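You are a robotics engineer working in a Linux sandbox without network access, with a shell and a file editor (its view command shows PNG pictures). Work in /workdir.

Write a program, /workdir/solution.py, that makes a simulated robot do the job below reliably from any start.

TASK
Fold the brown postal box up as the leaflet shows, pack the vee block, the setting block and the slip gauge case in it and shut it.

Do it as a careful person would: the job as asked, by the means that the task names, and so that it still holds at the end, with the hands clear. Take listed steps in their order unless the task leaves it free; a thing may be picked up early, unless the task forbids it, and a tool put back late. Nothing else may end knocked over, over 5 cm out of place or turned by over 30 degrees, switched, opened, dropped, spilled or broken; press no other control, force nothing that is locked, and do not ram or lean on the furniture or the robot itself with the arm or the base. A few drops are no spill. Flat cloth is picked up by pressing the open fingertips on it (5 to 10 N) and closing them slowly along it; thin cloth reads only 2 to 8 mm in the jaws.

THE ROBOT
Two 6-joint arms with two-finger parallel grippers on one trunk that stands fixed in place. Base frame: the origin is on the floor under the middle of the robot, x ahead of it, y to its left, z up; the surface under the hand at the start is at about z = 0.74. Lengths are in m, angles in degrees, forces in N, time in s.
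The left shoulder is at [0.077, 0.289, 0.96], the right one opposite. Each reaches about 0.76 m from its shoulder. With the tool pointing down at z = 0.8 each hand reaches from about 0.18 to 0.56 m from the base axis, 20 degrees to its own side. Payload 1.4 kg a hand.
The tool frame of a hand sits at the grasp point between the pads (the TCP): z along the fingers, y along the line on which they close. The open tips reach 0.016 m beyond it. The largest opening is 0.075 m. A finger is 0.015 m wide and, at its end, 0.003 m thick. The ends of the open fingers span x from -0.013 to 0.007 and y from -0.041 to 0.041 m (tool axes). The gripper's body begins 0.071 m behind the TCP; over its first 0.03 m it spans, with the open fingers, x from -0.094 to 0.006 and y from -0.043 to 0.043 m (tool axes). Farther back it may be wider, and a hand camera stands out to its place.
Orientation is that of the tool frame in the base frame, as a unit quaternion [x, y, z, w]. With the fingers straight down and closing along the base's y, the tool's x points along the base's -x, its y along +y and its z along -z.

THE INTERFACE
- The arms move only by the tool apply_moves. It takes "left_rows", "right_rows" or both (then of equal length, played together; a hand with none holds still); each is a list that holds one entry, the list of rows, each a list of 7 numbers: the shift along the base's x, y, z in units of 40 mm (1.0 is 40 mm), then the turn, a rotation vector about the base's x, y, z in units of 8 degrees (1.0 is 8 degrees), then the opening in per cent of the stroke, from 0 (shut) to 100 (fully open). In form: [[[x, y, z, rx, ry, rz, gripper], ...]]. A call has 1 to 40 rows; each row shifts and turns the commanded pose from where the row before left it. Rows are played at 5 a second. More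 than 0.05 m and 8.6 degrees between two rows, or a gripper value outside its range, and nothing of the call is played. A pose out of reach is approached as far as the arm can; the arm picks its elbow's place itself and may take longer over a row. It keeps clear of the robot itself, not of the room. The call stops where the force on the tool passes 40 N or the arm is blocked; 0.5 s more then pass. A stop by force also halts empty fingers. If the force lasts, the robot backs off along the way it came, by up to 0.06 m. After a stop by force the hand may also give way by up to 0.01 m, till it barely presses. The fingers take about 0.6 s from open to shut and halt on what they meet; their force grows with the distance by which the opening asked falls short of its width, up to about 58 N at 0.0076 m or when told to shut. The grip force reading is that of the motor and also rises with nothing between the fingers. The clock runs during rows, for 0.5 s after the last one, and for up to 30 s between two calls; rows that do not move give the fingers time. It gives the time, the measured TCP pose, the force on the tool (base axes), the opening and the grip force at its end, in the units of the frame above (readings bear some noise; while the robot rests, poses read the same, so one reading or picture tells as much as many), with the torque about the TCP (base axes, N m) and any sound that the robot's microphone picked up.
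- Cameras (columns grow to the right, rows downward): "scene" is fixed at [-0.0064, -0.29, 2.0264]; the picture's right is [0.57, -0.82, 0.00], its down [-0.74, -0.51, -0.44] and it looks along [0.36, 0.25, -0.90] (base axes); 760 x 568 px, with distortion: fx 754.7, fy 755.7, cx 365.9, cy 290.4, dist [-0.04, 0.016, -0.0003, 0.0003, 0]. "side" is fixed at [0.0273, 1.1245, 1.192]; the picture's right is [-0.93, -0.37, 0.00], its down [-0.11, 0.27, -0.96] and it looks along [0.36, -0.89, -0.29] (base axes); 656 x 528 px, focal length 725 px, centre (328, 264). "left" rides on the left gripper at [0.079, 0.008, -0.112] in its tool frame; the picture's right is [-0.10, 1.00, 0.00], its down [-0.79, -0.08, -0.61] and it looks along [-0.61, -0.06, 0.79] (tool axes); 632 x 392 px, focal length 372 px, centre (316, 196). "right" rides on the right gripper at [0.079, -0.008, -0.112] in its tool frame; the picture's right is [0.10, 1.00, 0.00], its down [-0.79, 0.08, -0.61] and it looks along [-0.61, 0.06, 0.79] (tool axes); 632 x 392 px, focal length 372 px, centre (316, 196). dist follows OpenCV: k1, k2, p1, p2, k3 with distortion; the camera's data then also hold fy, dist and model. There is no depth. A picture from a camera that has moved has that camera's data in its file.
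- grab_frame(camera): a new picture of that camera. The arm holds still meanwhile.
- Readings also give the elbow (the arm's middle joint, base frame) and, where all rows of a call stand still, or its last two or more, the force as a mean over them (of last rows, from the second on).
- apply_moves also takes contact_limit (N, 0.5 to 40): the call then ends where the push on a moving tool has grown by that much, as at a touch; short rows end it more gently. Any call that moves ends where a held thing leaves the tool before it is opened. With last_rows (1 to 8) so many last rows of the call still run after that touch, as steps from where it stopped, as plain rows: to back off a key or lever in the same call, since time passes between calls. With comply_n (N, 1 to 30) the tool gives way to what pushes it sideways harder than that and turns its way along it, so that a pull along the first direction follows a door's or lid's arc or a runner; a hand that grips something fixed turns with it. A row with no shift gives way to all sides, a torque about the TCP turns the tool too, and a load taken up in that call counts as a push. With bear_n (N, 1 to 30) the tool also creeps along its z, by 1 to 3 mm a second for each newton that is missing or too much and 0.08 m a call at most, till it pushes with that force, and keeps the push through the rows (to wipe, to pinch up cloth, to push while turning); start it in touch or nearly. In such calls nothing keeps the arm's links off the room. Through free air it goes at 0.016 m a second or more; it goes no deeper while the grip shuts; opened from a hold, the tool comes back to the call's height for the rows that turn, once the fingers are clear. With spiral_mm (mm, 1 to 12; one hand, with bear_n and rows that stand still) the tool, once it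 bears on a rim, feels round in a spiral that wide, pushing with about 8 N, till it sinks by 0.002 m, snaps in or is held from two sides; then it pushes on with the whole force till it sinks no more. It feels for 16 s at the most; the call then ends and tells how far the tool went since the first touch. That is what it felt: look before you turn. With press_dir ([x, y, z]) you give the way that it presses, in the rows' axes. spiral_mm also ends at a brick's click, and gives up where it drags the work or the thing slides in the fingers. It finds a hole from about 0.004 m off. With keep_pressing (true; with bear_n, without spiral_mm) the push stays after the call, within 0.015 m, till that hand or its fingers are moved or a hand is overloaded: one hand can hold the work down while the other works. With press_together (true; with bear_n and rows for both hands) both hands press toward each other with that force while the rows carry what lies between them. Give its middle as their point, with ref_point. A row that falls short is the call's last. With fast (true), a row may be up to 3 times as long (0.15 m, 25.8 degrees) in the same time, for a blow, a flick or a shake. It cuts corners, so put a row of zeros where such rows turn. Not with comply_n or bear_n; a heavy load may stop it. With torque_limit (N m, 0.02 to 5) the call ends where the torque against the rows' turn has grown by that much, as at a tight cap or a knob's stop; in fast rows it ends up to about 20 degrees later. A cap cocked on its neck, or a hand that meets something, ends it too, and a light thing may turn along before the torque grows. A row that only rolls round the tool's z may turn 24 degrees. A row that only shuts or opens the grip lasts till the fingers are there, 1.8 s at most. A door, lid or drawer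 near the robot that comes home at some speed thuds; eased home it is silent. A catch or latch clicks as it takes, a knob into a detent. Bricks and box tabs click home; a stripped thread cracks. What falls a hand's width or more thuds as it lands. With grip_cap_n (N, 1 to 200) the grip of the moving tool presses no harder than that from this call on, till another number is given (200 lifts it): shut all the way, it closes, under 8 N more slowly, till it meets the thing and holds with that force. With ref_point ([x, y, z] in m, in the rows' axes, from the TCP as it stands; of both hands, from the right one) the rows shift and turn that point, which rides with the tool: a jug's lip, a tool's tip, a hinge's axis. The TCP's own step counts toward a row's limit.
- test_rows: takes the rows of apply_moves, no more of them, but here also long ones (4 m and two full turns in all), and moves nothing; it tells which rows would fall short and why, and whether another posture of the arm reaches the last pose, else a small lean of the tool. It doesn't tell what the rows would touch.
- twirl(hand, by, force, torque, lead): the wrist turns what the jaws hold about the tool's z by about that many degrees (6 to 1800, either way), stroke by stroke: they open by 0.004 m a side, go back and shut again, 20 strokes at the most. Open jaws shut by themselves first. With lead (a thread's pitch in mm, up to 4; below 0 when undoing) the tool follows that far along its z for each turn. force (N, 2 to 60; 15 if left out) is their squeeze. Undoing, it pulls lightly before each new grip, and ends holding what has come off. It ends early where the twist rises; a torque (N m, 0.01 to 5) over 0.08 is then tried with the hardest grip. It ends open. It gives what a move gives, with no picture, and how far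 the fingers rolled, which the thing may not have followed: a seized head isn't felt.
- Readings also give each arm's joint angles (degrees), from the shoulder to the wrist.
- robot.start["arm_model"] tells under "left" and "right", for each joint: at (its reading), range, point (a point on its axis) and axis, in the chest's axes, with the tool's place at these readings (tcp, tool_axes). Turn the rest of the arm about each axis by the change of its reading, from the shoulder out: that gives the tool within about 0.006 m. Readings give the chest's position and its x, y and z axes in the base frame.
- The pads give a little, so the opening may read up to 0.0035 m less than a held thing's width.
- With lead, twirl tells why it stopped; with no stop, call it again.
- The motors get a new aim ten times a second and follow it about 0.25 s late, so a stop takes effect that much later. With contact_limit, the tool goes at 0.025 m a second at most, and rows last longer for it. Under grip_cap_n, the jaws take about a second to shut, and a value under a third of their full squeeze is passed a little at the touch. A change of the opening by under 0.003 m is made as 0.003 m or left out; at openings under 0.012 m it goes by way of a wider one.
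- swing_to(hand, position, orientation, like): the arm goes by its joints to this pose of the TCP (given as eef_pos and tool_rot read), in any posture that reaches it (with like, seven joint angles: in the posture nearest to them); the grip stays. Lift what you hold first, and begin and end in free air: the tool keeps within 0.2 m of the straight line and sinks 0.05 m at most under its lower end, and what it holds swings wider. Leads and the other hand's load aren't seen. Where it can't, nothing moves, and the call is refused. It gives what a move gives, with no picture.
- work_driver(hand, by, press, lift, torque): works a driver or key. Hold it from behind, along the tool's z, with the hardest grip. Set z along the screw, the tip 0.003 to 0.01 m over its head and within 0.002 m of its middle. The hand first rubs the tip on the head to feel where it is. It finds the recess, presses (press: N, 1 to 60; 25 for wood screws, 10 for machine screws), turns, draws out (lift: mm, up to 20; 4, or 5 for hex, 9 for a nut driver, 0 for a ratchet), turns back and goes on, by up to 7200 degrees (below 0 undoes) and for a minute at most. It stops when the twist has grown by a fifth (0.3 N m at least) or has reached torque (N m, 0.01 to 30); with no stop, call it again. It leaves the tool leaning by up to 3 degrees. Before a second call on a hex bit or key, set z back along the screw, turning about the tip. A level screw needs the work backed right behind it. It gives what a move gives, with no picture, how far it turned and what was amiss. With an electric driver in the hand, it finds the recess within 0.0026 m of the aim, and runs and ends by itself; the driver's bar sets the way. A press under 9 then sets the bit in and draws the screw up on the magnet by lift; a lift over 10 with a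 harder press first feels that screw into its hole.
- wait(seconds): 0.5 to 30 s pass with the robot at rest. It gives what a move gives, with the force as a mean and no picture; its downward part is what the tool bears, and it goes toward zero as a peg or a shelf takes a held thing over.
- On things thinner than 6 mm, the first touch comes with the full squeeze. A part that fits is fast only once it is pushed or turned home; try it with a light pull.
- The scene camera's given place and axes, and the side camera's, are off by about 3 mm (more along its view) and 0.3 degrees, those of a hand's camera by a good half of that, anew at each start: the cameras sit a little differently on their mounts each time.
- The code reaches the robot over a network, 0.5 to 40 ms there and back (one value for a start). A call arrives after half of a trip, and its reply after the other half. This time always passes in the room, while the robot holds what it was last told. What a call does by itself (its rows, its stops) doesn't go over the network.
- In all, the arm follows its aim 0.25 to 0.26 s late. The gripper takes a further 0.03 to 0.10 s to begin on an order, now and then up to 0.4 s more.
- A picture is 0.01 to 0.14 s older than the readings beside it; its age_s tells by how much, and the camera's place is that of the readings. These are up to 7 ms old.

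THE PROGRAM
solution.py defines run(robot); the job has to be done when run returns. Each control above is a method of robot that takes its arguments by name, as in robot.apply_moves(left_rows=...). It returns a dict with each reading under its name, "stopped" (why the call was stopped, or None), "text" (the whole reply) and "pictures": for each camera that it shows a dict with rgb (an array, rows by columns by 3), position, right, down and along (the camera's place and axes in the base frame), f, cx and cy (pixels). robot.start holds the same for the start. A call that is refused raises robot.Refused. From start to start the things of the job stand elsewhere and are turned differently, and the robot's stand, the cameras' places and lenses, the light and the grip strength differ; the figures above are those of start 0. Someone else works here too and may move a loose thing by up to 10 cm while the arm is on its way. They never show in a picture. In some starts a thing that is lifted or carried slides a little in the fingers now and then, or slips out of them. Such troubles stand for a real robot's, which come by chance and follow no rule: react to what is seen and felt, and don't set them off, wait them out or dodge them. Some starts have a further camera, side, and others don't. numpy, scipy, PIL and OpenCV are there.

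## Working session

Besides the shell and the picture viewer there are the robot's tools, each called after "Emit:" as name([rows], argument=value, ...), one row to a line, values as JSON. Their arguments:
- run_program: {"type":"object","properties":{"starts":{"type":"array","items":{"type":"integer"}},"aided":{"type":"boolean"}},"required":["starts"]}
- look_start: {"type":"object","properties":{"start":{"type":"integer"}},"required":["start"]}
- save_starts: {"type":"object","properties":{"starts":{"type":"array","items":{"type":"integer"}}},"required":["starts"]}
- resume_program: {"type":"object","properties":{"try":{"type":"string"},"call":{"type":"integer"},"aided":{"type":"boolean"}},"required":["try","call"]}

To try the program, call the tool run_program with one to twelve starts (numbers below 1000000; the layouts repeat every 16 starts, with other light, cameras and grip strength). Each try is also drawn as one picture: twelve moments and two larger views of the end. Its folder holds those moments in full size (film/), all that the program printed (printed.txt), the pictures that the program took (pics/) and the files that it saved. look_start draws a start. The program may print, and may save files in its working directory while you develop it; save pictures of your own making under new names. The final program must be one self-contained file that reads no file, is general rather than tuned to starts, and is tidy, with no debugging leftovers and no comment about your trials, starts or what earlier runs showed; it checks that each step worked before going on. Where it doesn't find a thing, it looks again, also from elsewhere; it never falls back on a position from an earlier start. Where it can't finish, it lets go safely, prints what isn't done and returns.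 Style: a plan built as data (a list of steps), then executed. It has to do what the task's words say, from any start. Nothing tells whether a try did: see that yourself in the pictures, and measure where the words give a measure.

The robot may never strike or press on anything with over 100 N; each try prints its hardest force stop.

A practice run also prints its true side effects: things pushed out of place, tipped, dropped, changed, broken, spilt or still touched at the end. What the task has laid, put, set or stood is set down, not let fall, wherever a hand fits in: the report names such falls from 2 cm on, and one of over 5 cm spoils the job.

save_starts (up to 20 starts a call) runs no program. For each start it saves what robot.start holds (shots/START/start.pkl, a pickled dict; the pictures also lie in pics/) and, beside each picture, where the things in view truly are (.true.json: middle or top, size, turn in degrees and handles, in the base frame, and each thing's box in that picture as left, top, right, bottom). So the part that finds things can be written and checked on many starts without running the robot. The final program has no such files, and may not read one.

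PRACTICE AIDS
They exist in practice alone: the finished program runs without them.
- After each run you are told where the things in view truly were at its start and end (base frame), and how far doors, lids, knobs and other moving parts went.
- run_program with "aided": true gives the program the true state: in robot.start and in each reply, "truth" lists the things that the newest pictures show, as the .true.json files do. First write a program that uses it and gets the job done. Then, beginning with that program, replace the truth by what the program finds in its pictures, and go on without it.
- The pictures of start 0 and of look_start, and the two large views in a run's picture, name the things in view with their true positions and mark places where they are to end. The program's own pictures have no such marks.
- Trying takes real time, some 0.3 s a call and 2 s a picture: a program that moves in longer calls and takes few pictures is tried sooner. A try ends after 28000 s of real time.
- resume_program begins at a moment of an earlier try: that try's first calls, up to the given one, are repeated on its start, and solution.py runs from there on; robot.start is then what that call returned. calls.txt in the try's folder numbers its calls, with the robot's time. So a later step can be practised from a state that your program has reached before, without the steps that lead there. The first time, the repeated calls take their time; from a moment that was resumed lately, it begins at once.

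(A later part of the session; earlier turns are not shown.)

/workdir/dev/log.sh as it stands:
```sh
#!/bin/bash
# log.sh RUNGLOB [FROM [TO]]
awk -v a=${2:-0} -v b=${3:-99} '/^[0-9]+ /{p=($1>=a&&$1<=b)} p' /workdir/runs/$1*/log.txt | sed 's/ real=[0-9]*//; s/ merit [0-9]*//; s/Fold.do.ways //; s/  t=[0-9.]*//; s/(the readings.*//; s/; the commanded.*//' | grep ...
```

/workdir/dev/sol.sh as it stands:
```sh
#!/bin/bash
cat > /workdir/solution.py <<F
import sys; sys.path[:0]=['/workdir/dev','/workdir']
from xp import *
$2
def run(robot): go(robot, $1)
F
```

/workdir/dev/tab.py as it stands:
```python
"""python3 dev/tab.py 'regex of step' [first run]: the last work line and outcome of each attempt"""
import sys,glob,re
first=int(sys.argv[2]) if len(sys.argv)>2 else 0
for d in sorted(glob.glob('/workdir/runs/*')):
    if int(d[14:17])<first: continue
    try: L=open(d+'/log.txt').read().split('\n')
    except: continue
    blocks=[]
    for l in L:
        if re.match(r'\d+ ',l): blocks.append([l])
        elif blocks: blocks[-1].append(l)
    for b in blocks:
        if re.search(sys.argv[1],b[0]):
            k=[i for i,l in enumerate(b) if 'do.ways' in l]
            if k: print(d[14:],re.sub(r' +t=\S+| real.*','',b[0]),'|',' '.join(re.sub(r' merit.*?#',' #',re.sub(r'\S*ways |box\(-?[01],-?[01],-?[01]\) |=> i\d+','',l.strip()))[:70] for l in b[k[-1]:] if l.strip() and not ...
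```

```bash
cd /workdir && dev/log.sh 148_start29 1 14 | cut -c1-240 | head -70; cat dev/xp.py
```

```text
1 lift the back ear- call=25
  move_box.by_touch left room 30 (joints) #0 (389,66,-58)
    => i17 box(-4,0,-2) peak 7
  left room 10 (joints 38) #18 (358,74,-60)
    => i21 box(-2,0,2) be-=58 peak 25
2 haul the side- up call=51
  left room 21 (box 21) #36 (357,75,-58)
    => i25 box(0,0,0) s-=52 be-=-7 peak 27
3 fold the side- over call=64
  left room 17 (joints) #14 (357,76,-58)
    => i29 box(0,0,-0) s-=69 peak 16
4 crease the side- call=74
  left room 15 (joints) #14 (357,75,-58)
    => i33 box(1,1,-0) s-=89 fe-=-34 be-=-13 peak 17
5 lift the front ear+ call=85
  right room 20 (joints 20) #21 (358,75,-58)
    => i37 box(0,0,0) fe+=63 peak 25
6 haul the side+ up call=100
  right room 16 (chest 20) #23 (359,75,-58)
    => i41 box(-1,1,1) s+=52 fe+=-6 peak 26
7 fold the side+ over call=113
  left room 19 (chest) #5 (359,76,-57)
    => i45 box(-6,1,0) s+=72 peak 19
8 crease the side+ call=124
  left room 10 (chest) #5 (357,82,-57)
    => i49 box(-13,-1,1) s+=89 be+=-32 peak 22
9 turn the back ear- in call=136
  shifts.by_grip right vee block room 26 (joints) #36 (348,92,-56)
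    sight v53 corr (-2,0,3)
      (437,-89,22) -> (413,-217,13)
  move_box.by_grip left room 20 (joints) #40 (348,92,-56)
    => i57 box(-2,2,-0) peak 10
  left room 22 (joints 24) #7 (399,73,-24)
    => i61 box(1,0,-0) be-=85 peak 17
10 turn the back ear+ in call=174
  left room 18 (joints 26) #2 (400,72,-24)
    => i65 box(-3,2,2) be+=83 peak 20
11 turn the front ear- in call=186
  move_box.by_grip left room 30 (joints) #14 (398,76,-22)
    => i70 box(1,-3,-1) peak 5
  right room 10 (joints 11) #8 (402,67,23)
    => i74 box(1,0,0) fe-=82 peak 17 | err fe--8
11 turn the front ear- in call=207
  right room 16 (joints 16) #9 (403,67,23)
    => i78 box(1,0,0) s-=78 fe-=87 peak 18
12 turn the front ear+ in call=219
  left room 15 (box 25) #5 (404,68,24)
turn the front ear+ in: the box has been moved
    => i82 box(0,1,-0) peak 18
12 turn the front ear+ in call=230
  left room 15 (box 25) #5 (404,69,24)
    => i86 box(0,0,0) fe+=84 peak 18
13 bend the front up call=242
  right room 34 (box) #12 (403,69,24)
    => i90 box(0,0,0) fr=20 peak 6
14 raise the front call=250
  right room 16 (joints 18) #46 (404,70,24)
    => i94 box(0,-1,-0) fr=45 peak 25
"""development harness: logging subclass of Packer; AIDED uses the truth for the box"""
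from job import *
import job, pickle, time
np.set_printoptions(precision=1,suppress=True,linewidth=200)
TN={'left side':'side-','right side':'side+','left back ear':'back ear-','right back ear':'back ear+','left front ear':'front ear-','right front ear':'front ear+','back wall':'back','front wall':'front','lid':'lid','lid flap':'flap','wall top':'top','inner wall':'inner','left lid wing':'wing-','right lid wing':'wing+'}
SH={'side-':'s-','side+':'s+','front ear-':'fe-','front ear+':'fe+','back ear-':'be-','back ear+':'be+','front':'fr','top':'tp','inner':'in','back':'bk','lid':'lid','flap':'fl','wing-':'w-','wing+':'w+'}
FINE=[]
def tangles(T): return {TN[t['name'][17:]]:t['now'] for t in T if t['name'][17:] in TN}
def tthing(T,n='brown postal box'):
    b=[t for t in T if t['name']==n]
    return np.array([*b[0]['centre'][:2],rad(b[0]['yaw']+90*(n=='vee block'))]) if b else None
def ints(a): return '('+','.join('%.0f'%x for x in a).replace('-0,','0,')+')'
def overlay(W,v):
    W.aim(v); pts,px,n,sw,free=W.edges(v); im=(255*(v.rgb[...,::-1]/255.)**.7).astype(np.uint8)
    for (x,y),f in zip(px,free): cv2.circle(im,(int(round(x)),int(round(y))),1,(255,0,0) if f else (0,0,255),-1)
    return im
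def push(arm):
    p,R,points,axes=arm.chain.forward(arm.q)
    return np.linalg.lstsq(np.cross(axes,p+TIP*R[:,2]-points)/STIFFNESS[:,None],arm.goal-arm.q,rcond=None)[0]
def _restore(c,d):
    c.__dict__.update(d)
    if 'ahead' not in d: c.old=True; c.ahead=c.inverse(c.foot+[.32,0,.8],DOWN)[0]
Chain.__setstate__=_restore
def world(chains,x,P,table):
    """a World from saved x, P, also of the old model"""
    W=World(chains); W.table=table; T=np.eye(len(x))
    for h in HANDS:
        if getattr(chains[h],'old',0): f=W.at[h+' foot'].start; T[f:f+3,W.at[h+' joints']]=chains[h].jacobian(chains[h].ahead)[:3]
    W.x,W.P=T@x,T@P@T.T; return W
def log(*a):
    with open('log.txt','a') as f: print(*a,file=f)
job.print=log
class X(Packer):
    n=0; mock=False; aided=False; detail=(); step=''; index=0
    def __init__(s,robot):
        super().__init__(robot); s.T={}; s.shown={}; s.t0=time.time(); s.batch=[]; s.peak=0
    def note(s,reply):
        for t in reply.get('truth') or []: s.T[t['name']]=t
    @property
    def truth(s): return list(s.T.values())
    def take(s,reply):
        super().take(reply); s.note(reply); s.peak=max([s.peak]+[np.linalg.norm(reply[h+'_ft_force']) for h in HANDS])
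        for l in reply.get('text','').split('\n'):
            if l.strip() and not s.mock and not l.startswith(('left joints','right joints','stops so','head pan','left_','right_','t:','chest','truth')): log('  TEXT',l[:200])
    def view(s,c,reply=None):
        reply=reply or s.robot.grab_frame(camera=c); s.note(reply); v=super().view(c,reply); s.n+=1; v.n=s.n
        if not s.mock:
            p=dict(reply['pictures'][c]); p['rgb']=cv2.imencode('.png',p['rgb'])[1]
            pickle.dump(dict(name=c,pic=p,q=v.q,cast=v.cast,clear=np.packbits(v.clear>0),truth=s.truth,x=s.world.x.copy(),P=s.world.P.copy(),step=s.step,t=s.reply['t']),open(f'v{s.n:03d}.pk','wb'))
        return v
    def true_state(s):
        x=s.state(**tangles(s.truth)); b=tthing(s.truth)
        if b is not None: b[2]=x[2]+wrap(b[2]-x[2]); x[:3]=b
        return x
    def diff(s,a,b,least=1.5):
        Rb=Rz(deg(b[2])); d=a-b
        return 'box%s'%ints([*(Rb.T@[*d[:2],0])[:2]*1000,deg(d[2])]),[k for k in SH if abs(deg(d[3+CREASES.index(k)]))>least]
    def st(s,tag,*hs):
        Rb,tb=s.world.box(); A=tangles(s.truth); ch=[k for k in SH if k in A and abs(A[k]-s.shown.get(k,0))>1.5]; s.shown.update({k:A[k] for k in ch})
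        log(tag,*[f"{h[0]} d{ints(Rb.T@(s.measured(h).tip-s.wanted(h).tip)*1000)} F{ints(Rb.T@push(s.arms[h]))} g{s.arms[h].opening*1000:.0f}/{s.reply[h+'_finger_force']:.0f} a{ints(deg(Rb.T@unspin(s.measured(h).R@s.wanted(h).R.T)))}"+(" R"+ints(Rb.T@s.reply[h+"_ft_force"]) if np.linalg.norm(s.reply[h+"_ft_force"])>18 else "") for h in hs],s.diff(s.true_state(),s.state())[0],' '.join(f'{SH[k]}={A[k]:.0f}' for k in ch if k not in FINE),*[f'{A[k]:.1f}' for k in FINE],*([ints(10*on_panel('inner',A,38.6)[0][1:])] if 'inner' in FINE else []))
    def follow(s,hand,keys):
        if not any(d in s.step for d in s.detail): return super().follow(hand,keys)
        for k in keys: super().follow(hand,[k]); s.st('   '+ints(relative((k.R,k.tip),s.world.box())[1]*1000),hand)
    def work(s,ways,choice,item=None,outcome=None):
        k=ways()[choice.index][1][1] if choice.index is not None else None
        log('  %s %s%s room %.0f merit %.0f (%s) #%s'%(getattr(ways,'func',ways).__qualname__.replace('.<locals>','').replace('Packer.',''),choice.hand,'' if not item else ' '+item,choice.room,choice.merit,choice.why,choice.index),ints([*s.pose()[:2]*1000,deg(s.pose()[2])]))
        super().work(ways,choice,item,outcome)
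        if item and not s.mock and 'by_' in str(ways): s.view('scene'); log('    ',ints(ways.args[:2]) if 'push' in str(ways) else '',ints(s.places[item][:3]*[1000,1000,57.3]),'->',ints(tthing(s.truth,item)*[1000,1000,57.3]) if s.T else '')
        if s.mock and item and 'push' in str(ways):
            t=s.T[item]; t['centre']=list(np.array(t['centre'])+Rz(deg(s.places[item][2])+ways.args[0]+np.random.normal(0,10))[:,0]*ways.args[1]/1000*np.random.uniform(.6,1.1)); t['yaw']+=np.random.normal(0,20); log('    ',ints(ways.args[:2]),ints(np.array(t['centre'])*1000))
        elif s.mock and item:
            K=ways()[choice.index][1]; F=s.world.box(); a,b=K[1].within(F),K[-1].within(F); t=s.T[item]; dy=deg(unspin(b.R@a.R.T)[2])
            t['centre']=list(b.tip+Rz(dy)@(np.array(t['centre'])-a.tip)); t['yaw']=deg(bearing(b.R[:,1]))+90*(item!='vee block'); log('    ',ints(a.tip[:2]*1000),'->',ints(b.tip[:2]*1000))
    def sight(s,hand,item=None):
        a=relative((np.eye(3),s.measured(hand).tip),s.world.box())[1]; was=s.places.get(item)
        if not s.mock: super().sight(hand,item)
        d=(relative((np.eye(3),s.measured(hand).tip),s.world.box())[1]-a)*1000 if not item else (s.places[item]-was)[:3]*[1000,1000,57]
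        if abs(d).max()>2.5: log('    sight v%d corr'%s.n,ints(d))
    def inspect(s,before,after):
        n=s.n; x,P=s.world.x.copy(),s.world.P.copy()
        if s.mock: s.world.reset(slice(0,17),after,[.001,.001]+[.01]*15); return
        try: super().inspect(before,after)
        finally: pickle.dump(dict(views=list(range(n+1,s.n+1)),before=before,after=after,x=x,P=P,table=s.world.table,leaflet=s.leaflet,chains=s.world.chains,true=s.true_state(),est=s.state(),step=s.step,places=s.places),open(f'i{n+1:03d}.pk','wb'))
        t=s.true_state(); e=s.state(); bx,ch=s.diff(np.r_[e[:3],t[3:]],np.r_[after[:3],getattr(s,'was',before)[3:]],3); s.was=t; eb,ec=s.diff(e,t,5); g=lambda x,k:deg(x[3+CREASES.index(k)])
        ec=[k for k in ec if before[3+CREASES.index(k)]!=after[3+CREASES.index(k)] or (abs(g(e,k)-g(t,k))>14 and k not in ('top','inner'))]
        log('    => i%d'%(n+1),bx,*[f'{SH[k]}={g(t,k):.0f}' for k in ch],'peak %.0f'%s.peak,*(['| err',*[f'{SH[k]}{g(e,k)-g(t,k):+.0f}' for k in ec]] if ec else [])); s.peak=0
    def spot_items(s,view):
        if not s.mock:
            r=super().spot_items(view)
            for n in r:
                if s.places[n][3] and n in s.step: R,t=relative(frame_at(*s.places[n]),s.world.box()); log('    lies at',ints([*t[:2]*1000,deg(unspin(R)[2])]),'v%d'%s.n)
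            return r
        s.places.update({n:np.r_[tthing(s.truth,n),CARD*(math.dist(tthing(s.truth,n)[:2],s.pose()[:2])<.07)] for n in ITEMS}); return set(ITEMS)
    def save(s):
        pickle.dump({k:v for k,v in s.__dict__.items() if k not in ('robot','reply','view')},open('state_%02d.pk'%s.index,'wb'))
_attempt=job.attempt
def attempt(b,step):
    i=[s.what for s in PLAN].index(step.what); b.step,b.index=step.what,i
    log('%d %s  t=%.1f call=%d real=%.0f'%(i,step.what,b.reply['t'],b.robot.count,time.time()-b.t0))
    if not b.attempts[step.what]: b.calls=b.robot.count; b.save()
    _attempt(b,step)
job.attempt=attempt
class Counted:
    def __init__(s,r): s.r=r; s.count=0; s.start=r.start; s.Refused=r.Refused
    def __getattr__(s,k):
        def f(**a): s.count+=1; return getattr(s.r,k)(**a)
        return f
def go(robot,aided=False,resume=None,last=99,detail=(),plan=None,tries=None):
    plan=[s._replace(tries=tries or s.tries) for s in plan or PLAN]
    if resume:
        S=pickle.load(open('/workdir/shots/15/start.pkl','rb'))
        for k in ('arm_model','chest position'): robot.start.setdefault(k,S[k])
        waited='left_joint angles' not in robot.start
        if waited: robot.start.update(robot.wait(seconds=.5))
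    b=X(Counted(robot))
    if resume:
        b.__dict__.update(pickle.load(open('/workdir/runs/%s/state_%02d.pk'%resume,'rb'))); b.__dict__.pop('packed',0); b.world=world(b.world.chains,b.world.x,b.world.P,getattr(b.world,'table',getattr(b,'table',0))); b.t0=time.time(); [setattr(c,'old',0) for c in b.world.chains.values()]; [setattr(a,'unsure',True) for a in b.arms.values()]; b.robot.count=b.calls+waited-(resume[0][:3]=='076'); b.step=''
    b.aided,b.detail,b.mock=aided,detail,type(robot).__name__=='Mock'
    left=execute(b,plan[b.index:last+1])
    log('LEFT',[s.what for s in left[:1]],'t=%.0f real=%.0f'%(b.reply['t'],time.time()-b.t0)); print('left:',[s.what for s in left[:1]])
    return b
```

```bash
cd /workdir; ls -d tries/*148* 2>/dev/null || ls
```

```text
__pycache__
dev
geo.py
pics
runs
shots
solution.py
start0
util.py
v
```

```bash
cd /workdir && cp solution.py dev/old/exp_drag_149.py && cat solution.py && dev/sol.sh "resume=('148_start29',11), last=11, detail=('front ear-',)"
```

```text
import sys; sys.path[:0]=['/workdir/dev','/workdir']
from xp import *
def drags(item,start,shift,bear,N,near=8):
    """frame: base axes at the item"""
    pull=0.42*(N+item.weight)*unit(shift)-N*UP
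    def way(heading,lean,roll):
        R=Rz(bear+heading)@Ry(-lean)@Rz(roll)@DOWN
        on=pose(-near*Rz(bear)[:,0]+(item.size[2]+3)*UP,R,0)
        return 0.1*lean,[k.within(start) for k in (over(item,R),on.but(shift=25*UP),on.but(shift=8*UP,note='settle'),on.but(shift=-2*UP,pace=.3),on.but(push=-N*UP),on.but(push=pull),
            on.but(shift=shift,push=pull,pace=.6,pause=2),on.but(shift=shift,push=-N*UP),on.but(shift=shift),on.but(shift=shift+45*UP))]
    return variants(way,heading=range(-16,17,8),lean=(10,30,45,55,62),roll=range(0,360,90))
def run(robot):
    b=go(robot,last=0); b.step='drag'; b.detail=('drag',)
    for name,hand,d,N in (('vee block','right',(-50,-50,0),8),('slip gauge case','right',(30,-80,0),8),('setting block','right',(20,-50,0),8),('vee block','left',(-20,-50,0),8)):
        b.locate(name); b.avoid(set(ITEMS)-{name})
        ways=lambda:drags(ITEMS[name],relative(frame_at(*b.places[name][:2],0),b.world.box()),np.array(d,float),deg(bearing(b.places[name][:2]-b.arms[hand].chain.foot[:2])),N)
        c=b.choose(ways(),touch=(),hands=[hand]); was=tthing(b.truth,name)
        try: b.work(ways,c,name)
        except Trouble as e: log(e); b.let_go()
        b.view('scene'); log(name,d,(tthing(b.truth,name)-was)*[1000,1000,57.3]); b.detail=()
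```

Emit:
resume_program(try="148_start29", call=186, aided=true)

```text
start 29: the program ran to its end; ended at 482 s after 50 calls; force stops 0; side effects: none; picture: runs/150_start29/film.png
truly, at the start (base frame, m): brown postal box middle [0.387, 0.067, 0.741], turned -58.0 degrees; vee block middle [0.435, -0.087, 0.752], turned -70.0 degrees; brown postal box inside top [0.389, 0.067, 0.743], turned -58.0 degrees; setting block middle [0.521, -0.191, 0.75], turned 27.0 degrees; slip gauge case middle [0.309, -0.175, 0.751], turned -102.0 degrees; brown postal box right front ear middle [0.363, -0.067, 0.741], turned to 0.0 degrees (shut 90.0, open 0.0); brown postal box left side middle [0.334, 0.152, 0.741], turned to 0.0 degrees (shut 90.0, open 0.0); brown postal box left front ear middle [0.257, 0.103, 0.741], turned to 0.0 degrees (shut 90.0, open 0.0); brown postal box right side middle [0.441, -0.019, 0.741], turned to 0.0 degrees (shut 90.0, open 0.0); brown postal box inner wall middle [0.273, -0.005, 0.741], turned to 0.0 degrees (shut 90.0, open 0.0); brown postal box front wall middle [0.31, 0.019, 0.741], turned to -0.0 degrees (shut 90.0, open 0.0); brown postal box wall top middle [0.291, 0.007, 0.741], turned to 0.0 degrees (shut 90.0, open 0.0); brown postal box left back ear middle [0.411, 0.199, 0.741], turned to 0.0 degrees (shut 90.0, open 0.0); brown postal box back wall middle [0.465, 0.114, 0.741], turned to -0.0 degrees (shut 90.0, open 0.0); brown postal box right back ear middle [0.517, 0.029, 0.741], turned to 0.0 degrees (shut 90.0, open 0.0); brown postal box left lid wing middle [0.491, 0.238, 0.741], turned to 0.0 degrees (shut 90.0, open 0.0)
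truly, at the end (base frame, m): brown postal box middle [0.401, 0.07, 0.742], turned 24.0 degrees; vee block middle [0.413, -0.217, 0.752], turned -77.0 degrees; brown postal box inside top [0.4, 0.072, 0.743], turned 24.0 degrees; setting block middle [0.521, -0.191, 0.75], turned 27.0 degrees; slip gauge case middle [0.309, -0.175, 0.751], turned -102.0 degrees; brown postal box lid flap middle [0.294, 0.304, 0.741], turned to 0.0 degrees (shut 90.0, open 0.0); brown postal box right lid wing middle [0.41, 0.271, 0.742], turned to 0.0 degrees (shut 90.0, open 0.0); brown postal box lid middle [0.328, 0.231, 0.742], turned to -0.0 degrees (shut 90.0, open 0.0); brown postal box left lid wing middle [0.244, 0.195, 0.742], turned to 0.0 degrees (shut 90.0, open 0.0); brown postal box right back ear middle [0.426, 0.16, 0.761], turned to 82.9 degrees (shut 90.0, open 0.0); brown postal box back wall middle [0.363, 0.153, 0.742], turned to 0.0 degrees (shut 90.0, open 0.0); brown postal box left back ear middle [0.317, 0.109, 0.761], turned to 85.0 degrees (shut 90.0, open 0.0); brown postal box left front ear middle [0.376, -0.016, 0.761], turned to 89.7 degrees (shut 90.0, open 0.0); brown postal box inner wall middle [0.457, -0.053, 0.742], turned to -0.0 degrees (shut 90.0, open 0.0); brown postal box wall top middle [0.448, -0.033, 0.742], turned to -0.0 degrees (shut 90.0, open 0.0); brown postal box right side middle [0.475, 0.104, 0.761], turned to 89.0 degrees (shut 90.0, open 0.0)
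truly, parts that move: brown postal box right front ear turns from 90 (shut) to 0 (open) degrees: 0 at the start, -26.7 to 75.4 on the way, -8 at the end; brown postal box left side turns from 90 (shut) to 0 (open) degrees: 0 at the start, 0 to 147.6 on the way, 89.4 at the end; brown postal box left front ear turns from 90 (shut) to 0 (open) degrees: 0 at the start, -34 to 172 on the way, 89.7 at the end; brown postal box right side turns from 90 (shut) to 0 (open) degrees: 0 at the start, 0 to 147.9 on the way, 89 at the end; brown postal box inner wall turns from 90 (shut) to 0 (open) degrees: 0 at the start, 0 to 0 on the way, -0 at the end; brown postal box front wall turns from 90 (shut) to 0 (open) degrees: -0 at the start, -0 to 0.2 on the way, 0.2 at the end; brown postal box wall top turns from 90 (shut) to 0 (open) degrees: 0 at the start, 0 to 0 on the way, -0 at the end; brown postal box left back ear turns from 90 (shut) to 0 (open) degrees: 0 at the start, -28.5 to 85.1 on the way, 85 at the end
left: []
```

```bash
cd /workdir && dev/log.sh 150_start29 | cut -c1-200 | head -60; python3 dev/tab.py 'turn the (front|back) ear' 129 | grep -E 's[-+]=' | cut -c1-200 | tail -30
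```

```text
11 turn the front ear- in call=186
  move_box.by_grip left room 30 (joints) #14 (398,76,-22)
   (-82,-35,64) l d(-1,-2,-1) F(0,0,0) g41/0 a(0,0,-0) box(-2,0,1) s-=89 s+=89 fe-=-34 fe+=-8 be-=85 be+=83
   (-82,-35,19) l d(-5,0,-2) F(0,0,1) g41/0 a(1,1,-0) box(-2,0,1) 
   (-82,-35,19) l d(-3,-1,-4) F(0,0,2) g2/33 a(0,0,-0) box(-4,-1,-0) 
   (-72,-52,19) l d(2,0,-1) F(0,0,1) g2/33 a(0,0,-1) box(3,-1,11) 
   (-59,-66,19) l d(1,0,-1) F(0,0,1) g2/33 a(0,0,-1) box(4,-2,23) 
   (-44,-79,19) l d(2,0,-2) F(0,0,1) g2/33 a(0,0,-1) box(6,-5,34) 
   (-26,-87,19) l d(2,0,-2) F(0,0,1) g2/32 a(0,0,-1) box(7,-5,46) 
   (-26,-87,19) l d(0,0,-2) F(0,0,1) g2/33 a(0,0,-0) box(4,-6,47) 
   (-26,-87,19) l d(1,0,-1) F(0,0,0) g30/0 a(0,0,-0) box(4,-6,47) 
   (-26,-87,64) l d(1,1,-2) F(0,0,1) g30/0 a(0,0,0) box(4,-6,47) 
    => i70 box(0,-1,-0) peak 8
  right room 10 (joints 11) #8 (401,69,24)
   (25,35,7) l d(-4,3,-3) F(0,0,1) g0/42 a(1,0,-0) box(-2,1,0) 
   (25,35,3) l d(-3,1,-3) F(0,0,-11) g0/41 a(1,0,-0) box(-2,1,0) 
   (-136,-117,65) r d(0,-1,-2) F(0,0,1) g13/0 a(0,0,0) box(-1,0,0) 
   (-136,-104,16) r d(-5,-2,-3) F(0,0,1) g13/0 a(0,1,-0) box(-1,0,0) 
   (-89,-104,16) r d(8,-2,-0) F(0,0,0) g13/0 a(0,-1,-0) box(-1,0,0) fe-=22
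   (-81,-96,16) r d(5,0,1) F(0,1,0) g30/0 a(0,-1,-0) box(-1,0,0) fe-=51
   (-77,-76,16) r d(-1,3,1) F(0,1,0) g42/0 a(1,0,0) box(-1,0,0) s-=87 fe-=94
   (-78,-50,16) r d(-8,4,-0) F(0,1,-0) g36/0 a(1,1,1) box(-1,0,0) s-=85 fe-=152
   (-79,-44,16) r d(2,3,1) F(0,0,0) g20/0 a(1,0,0) box(-1,0,0) fe-=155
   (-77,-44,16) r d(-3,3,0) F(0,0,-0) g7/7 a(0,1,-0) box(-1,0,0) s-=92 fe-=172
   (-79,-44,16) r d(-2,-1,-2) F(0,0,1) g30/0 a(0,1,-0) box(-1,0,0) s-=87 fe-=154
   (-77,-68,16) r d(-4,-1,-5) F(0,-1,2) g38/0 a(0,1,-0) box(-1,0,0) fe-=112
   (-79,-88,16) r d(-3,-1,-3) F(0,0,1) g34/0 a(0,1,0) box(-1,0,0) fe-=91
   (-79,-96,47) r d(0,-1,-1) F(0,0,0) g34/0 a(0,0,-0) box(-1,0,0) 
   (-85,-35,47) r d(-6,-1,-4) F(0,0,1) g41/0 a(0,1,0) box(-1,0,0) 
   (-85,-28,22) r d(-3,-2,-3) F(0,0,1) g41/0 a(0,0,0) box(-1,0,0) 
   (-71,-28,22) r d(5,-2,1) F(3,0,-0) g23/2 a(0,-1,-1) box(1,0,0) s-=92
   (-85,-28,22) r d(-6,-2,-3) F(0,0,1) g42/0 a(0,1,0) box(1,0,0) s-=89
   (-85,-40,66) r d(0,1,0) F(0,0,0) g42/0 a(0,0,0) box(1,0,0) 
   (25,35,7) l d(-1,-1,-0) F(0,0,-0) g0/42 a(0,0,-0) box(1,1,0) 
   (25,35,53) l d(0,-1,-1) F(0,0,1) g0/42 a(0,0,-0) box(1,1,0) 
    => i74 box(2,0,1) fe-=90 peak 18
LEFT [] t=482
129_start13 11 turn the front ear- in call=259 | right room 16 #9 (401,73,24)  s-=80 fe-=85 peak 18
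134_start18 11 turn the front ear- in call=231 | right room 17 #9 (402,73,24)  s-=84 fe-=85 peak 18
134_start20 11 turn the front ear- in call=248 | right room 16 #4 (401,110,24)  s-=76 fe-=84 peak 16
134_start21 10 turn the back ear+ in call=207 | left room 16 #9 (361,96,1)  s+=78 peak 17
134_start21 10 turn the back ear+ in call=219 | left room 11 #8 (361,96,1)  s+=87 peak 17
134_start22 11 turn the front ear- in call=213 | right room 16 #4 (396,89,23)  s-=84 fe-=81 peak 17
134_start26 12 turn the front ear+ in call=215 | left room 15 #6 (407,167,40) turn the front ear+ in: the box has been moved  box(-4,0,-1) s-=84 peak 16
143_start26 11 turn the front ear- in call=185 | right room 16 #4 (424,68,23)  s-=77 fe-=83 peak 18
148_start27 11 turn the front ear- in call=199 | right room 9 #9 (361,67,23)  box(3,4,-0) s-=82 fe-=76 peak 16
148_start29 11 turn the front ear- in call=207 | right room 16 #9 (403,67,23)  s-=78 fe-=87 peak 18
148_start32 9 turn the back ear- in call=179 | left room 9 #8 (360,53,-15)  s-=93 be-=82 peak 17
148_start32 11 turn the front ear- in call=221 | right room 13 #8 (402,88,23)  s-=92 fe-=81 peak 18
```

```bash
cd /workdir && dev/sol.sh "resume=('148_start29',15), last=15, detail=('bend its',), tries=2"
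```

```text
(no output)
```

Emit:
resume_program(try="148_start29", call=264, aided=true)

```text
start 29: the program ran to its end; ended at 697 s after 54 calls; force stops 0; side effects: none; picture: runs/151_start29/film.png
truly, at the start (base frame, m): brown postal box middle [0.387, 0.067, 0.741], turned -58.0 degrees; vee block middle [0.435, -0.087, 0.752], turned -70.0 degrees; brown postal box inside top [0.389, 0.067, 0.743], turned -58.0 degrees; setting block middle [0.521, -0.191, 0.75], turned 27.0 degrees; slip gauge case middle [0.309, -0.175, 0.751], turned -102.0 degrees; brown postal box right front ear middle [0.363, -0.067, 0.741], turned to 0.0 degrees (shut 90.0, open 0.0); brown postal box left side middle [0.334, 0.152, 0.741], turned to 0.0 degrees (shut 90.0, open 0.0); brown postal box left front ear middle [0.257, 0.103, 0.741], turned to 0.0 degrees (shut 90.0, open 0.0); brown postal box right side middle [0.441, -0.019, 0.741], turned to 0.0 degrees (shut 90.0, open 0.0); brown postal box inner wall middle [0.273, -0.005, 0.741], turned to 0.0 degrees (shut 90.0, open 0.0); brown postal box front wall middle [0.31, 0.019, 0.741], turned to -0.0 degrees (shut 90.0, open 0.0); brown postal box wall top middle [0.291, 0.007, 0.741], turned to 0.0 degrees (shut 90.0, open 0.0); brown postal box left back ear middle [0.411, 0.199, 0.741], turned to 0.0 degrees (shut 90.0, open 0.0); brown postal box back wall middle [0.465, 0.114, 0.741], turned to -0.0 degrees (shut 90.0, open 0.0); brown postal box right back ear middle [0.517, 0.029, 0.741], turned to 0.0 degrees (shut 90.0, open 0.0); brown postal box left lid wing middle [0.491, 0.238, 0.741], turned to 0.0 degrees (shut 90.0, open 0.0)
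truly, at the end (base frame, m): brown postal box middle [0.403, 0.069, 0.742], turned 24.0 degrees; vee block middle [0.413, -0.217, 0.752], turned -77.0 degrees; brown postal box inside top [0.402, 0.07, 0.743], turned 24.0 degrees; setting block middle [0.521, -0.191, 0.75], turned 27.0 degrees; slip gauge case middle [0.309, -0.175, 0.751], turned -102.0 degrees; brown postal box lid flap middle [0.297, 0.303, 0.741], turned to 0.0 degrees (shut 90.0, open 0.0); brown postal box right lid wing middle [0.413, 0.269, 0.742], turned to 0.0 degrees (shut 90.0, open 0.0); brown postal box lid middle [0.331, 0.229, 0.742], turned to -0.0 degrees (shut 90.0, open 0.0); brown postal box left lid wing middle [0.246, 0.194, 0.742], turned to 0.0 degrees (shut 90.0, open 0.0); brown postal box right back ear middle [0.43, 0.159, 0.762], turned to 82.8 degrees (shut 90.0, open 0.0); brown postal box back wall middle [0.366, 0.151, 0.742], turned to 0.0 degrees (shut 90.0, open 0.0); brown postal box left back ear middle [0.318, 0.107, 0.762], turned to 85.0 degrees (shut 90.0, open 0.0); brown postal box left front ear middle [0.376, -0.019, 0.763], turned to 87.4 degrees (shut 90.0, open 0.0); brown postal box inner wall middle [0.443, -0.021, 0.793], turned to 15.0 degrees (shut 90.0, open 0.0); brown postal box wall top middle [0.444, -0.022, 0.771], turned to 37.3 degrees (shut 90.0, open 0.0); brown postal box front wall middle [0.438, -0.009, 0.755], turned to 43.6 degrees (shut 90.0, open 0.0)
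truly, parts that move: brown postal box right front ear turns from 90 (shut) to 0 (open) degrees: 0 at the start, -8.1 to 130.3 on the way, 83.9 at the end; brown postal box left side turns from 90 (shut) to 0 (open) degrees: 0 at the start, 0 to 90.1 on the way, 84.5 at the end; brown postal box left front ear turns from 90 (shut) to 0 (open) degrees: 0 at the start, -33.8 to 108 on the way, 87.4 at the end; brown postal box right side turns from 90 (shut) to 0 (open) degrees: 0 at the start, 0 to 89.3 on the way, 84.8 at the end; brown postal box inner wall turns from 90 (shut) to 0 (open) degrees: 0 at the start, 0 to 34.5 on the way, 15 at the end; brown postal box front wall turns from 90 (shut) to 0 (open) degrees: -0 at the start, -0 to 92.9 on the way, 43.6 at the end; brown postal box wall top turns from 90 (shut) to 0 (open) degrees: 0 at the start, 0 to 73.4 on the way, 37.3 at the end; brown postal box left back ear turns from 90 (shut) to 0 (open) degrees: 0 at the start, 0 to 85 on the way, 85 at the end
left: ['bend its top over']
```

```bash
cd /workdir && dev/log.sh 151_start29 | cut -c1-200 | head -60
```

```text
15 bend its top over call=264
  right room 14 (joints 33) #4 (404,69,24)
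   (-20,45,7) l d(-4,3,-3) F(0,0,2) g0/31 a(1,0,-0) box(-1,1,0) s-=81 s+=86 fe-=87 fe+=84 be-=85 be+=83 fr=45
   (-20,45,3) l d(-4,5,-4) F(0,0,-15) g0/31 a(1,0,-0) R(1,0,20) box(-1,1,0) 
   (-8,-168,71) r d(0,1,-2) F(0,0,1) g50/0 a(0,0,0) box(-3,-1,0) 
   (0,-157,33) r d(0,0,-2) F(0,0,1) g50/0 a(0,0,-0) box(-3,-1,0) 
   (0,-115,62) r d(-1,5,-3) F(0,0,1) g50/0 a(1,0,0) box(-3,-1,0) fe+=88 fr=80 tp=3 in=2
   (0,-84,62) r d(-3,1,-3) F(0,4,-0) g49/0 a(1,1,1) box(-3,-1,0) s+=85 fe-=105 fe+=125 fr=92 tp=18 in=11
   (0,-74,56) r d(-3,0,-4) F(0,4,-2) g49/0 a(0,0,0) box(-3,-1,0) fe-=108 fe+=130 tp=41
   (0,-68,47) r d(-3,-3,-5) F(0,1,-4) g50/0 a(0,1,-0) box(-3,-1,0) fe+=124 tp=61
   (0,-65,33) r d(-3,-8,2) F(0,-1,-11) g50/2 a(0,1,-0) box(-3,-1,0) fe+=115 tp=63 in=27
   (0,-66,25) r d(-3,-8,7) F(0,-1,-17) g50/3 a(0,1,-0) R(0,-1,21) box(-3,-1,0) s-=84 fe+=112 in=33
   (0,-66,25) r d(-3,-8,6) F(0,-1,-17) g50/3 a(0,1,-0) R(1,0,21) box(-3,-1,0) fe-=106 in=34
   (0,-72,43) r d(-2,-1,0) F(0,0,-3) g50/0 a(0,1,-1) box(-3,-1,0) fe-=94 fe+=93 fr=91 tp=55 in=22
   (0,-117,65) r d(0,0,0) F(0,0,-0) g50/0 a(0,0,-0) box(-3,-1,0) fe-=87 fe+=84 fr=54 tp=36 in=15
   (-8,-128,103) r d(0,1,-2) F(0,0,1) g50/0 a(0,0,0) box(-3,-1,0) fr=53
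   (-20,45,7) l d(-1,-1,-1) F(0,0,0) g0/32 a(0,0,0) box(-1,1,0) 
   (-20,45,53) l d(0,-3,0) F(0,0,0) g0/31 a(0,0,0) box(-1,1,0) 
    => i98 box(0,-1,0) s-=84 fr=53 tp=35 in=15 peak 22 | err tp-7 in+6
15 bend its top over call=292
  right room 13 (joints 33) #4 (404,68,24)
   (-20,45,7) l d(-4,4,-2) F(0,0,1) g0/37 a(1,0,-0) box(-1,1,0) 
   (-20,45,3) l d(-4,6,-4) F(0,0,-15) g0/37 a(2,0,-0) R(1,-1,20) box(-1,1,0) 
   (-8,-144,97) r d(0,1,-2) F(0,0,1) g50/0 a(0,0,0) box(-2,0,-0) 
   (0,-133,59) r d(-5,-1,-4) F(0,0,1) g50/0 a(0,1,-0) box(-2,0,-0) 
   (0,-115,62) r d(1,10,2) F(0,0,0) g50/0 a(2,0,1) box(-2,0,-0) fr=62 tp=38
   (0,-84,62) r d(-4,25,2) F(0,1,0) g51/0 a(4,0,1) box(-2,0,-0) fr=64
   (0,-74,56) r d(-4,22,4) F(0,1,-3) g50/0 a(4,0,1) box(-2,0,-0) fe+=86 fr=66 tp=53 in=19
   (0,-68,47) r d(-3,-4,-4) F(0,3,-5) g51/0 a(-1,1,-1) box(-2,0,-0) fe+=84 fr=31 tp=73 in=25
   (0,-65,33) r d(-21,-21,-28) F(0,0,-2) g50/0 a(-4,4,-0) box(-2,0,-0) fr=33 tp=37 in=15
   (0,-66,25) r d(-21,-22,-21) F(0,0,-10) g50/0 a(-5,5,-0) box(-2,0,-0) 
   (0,-66,25) r d(-21,-22,-21) F(0,0,-10) g50/0 a(-5,5,-0) box(-2,0,-0) 
   (0,-72,43) r d(-10,-5,-13) F(0,0,1) g50/0 a(-1,2,-0) box(-2,0,-0) fr=43
   (0,-117,65) r d(-1,0,-3) F(0,0,1) g50/0 a(0,1,0) box(-2,0,-0) 
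   (-8,-128,103) r d(0,0,-2) F(0,0,1) g50/0 a(0,0,0) box(-2,0,-0) 
   (-20,45,7) l d(-2,0,-1) F(0,0,1) g0/37 a(0,0,-0) box(-1,1,0) 
   (-20,45,53) l d(1,-2,1) F(0,0,-0) g0/37 a(0,0,0) box(-1,1,0) 
    => i102 box(0,0,0) fr=44 peak 21
LEFT ['bend its top over'] t=696
```

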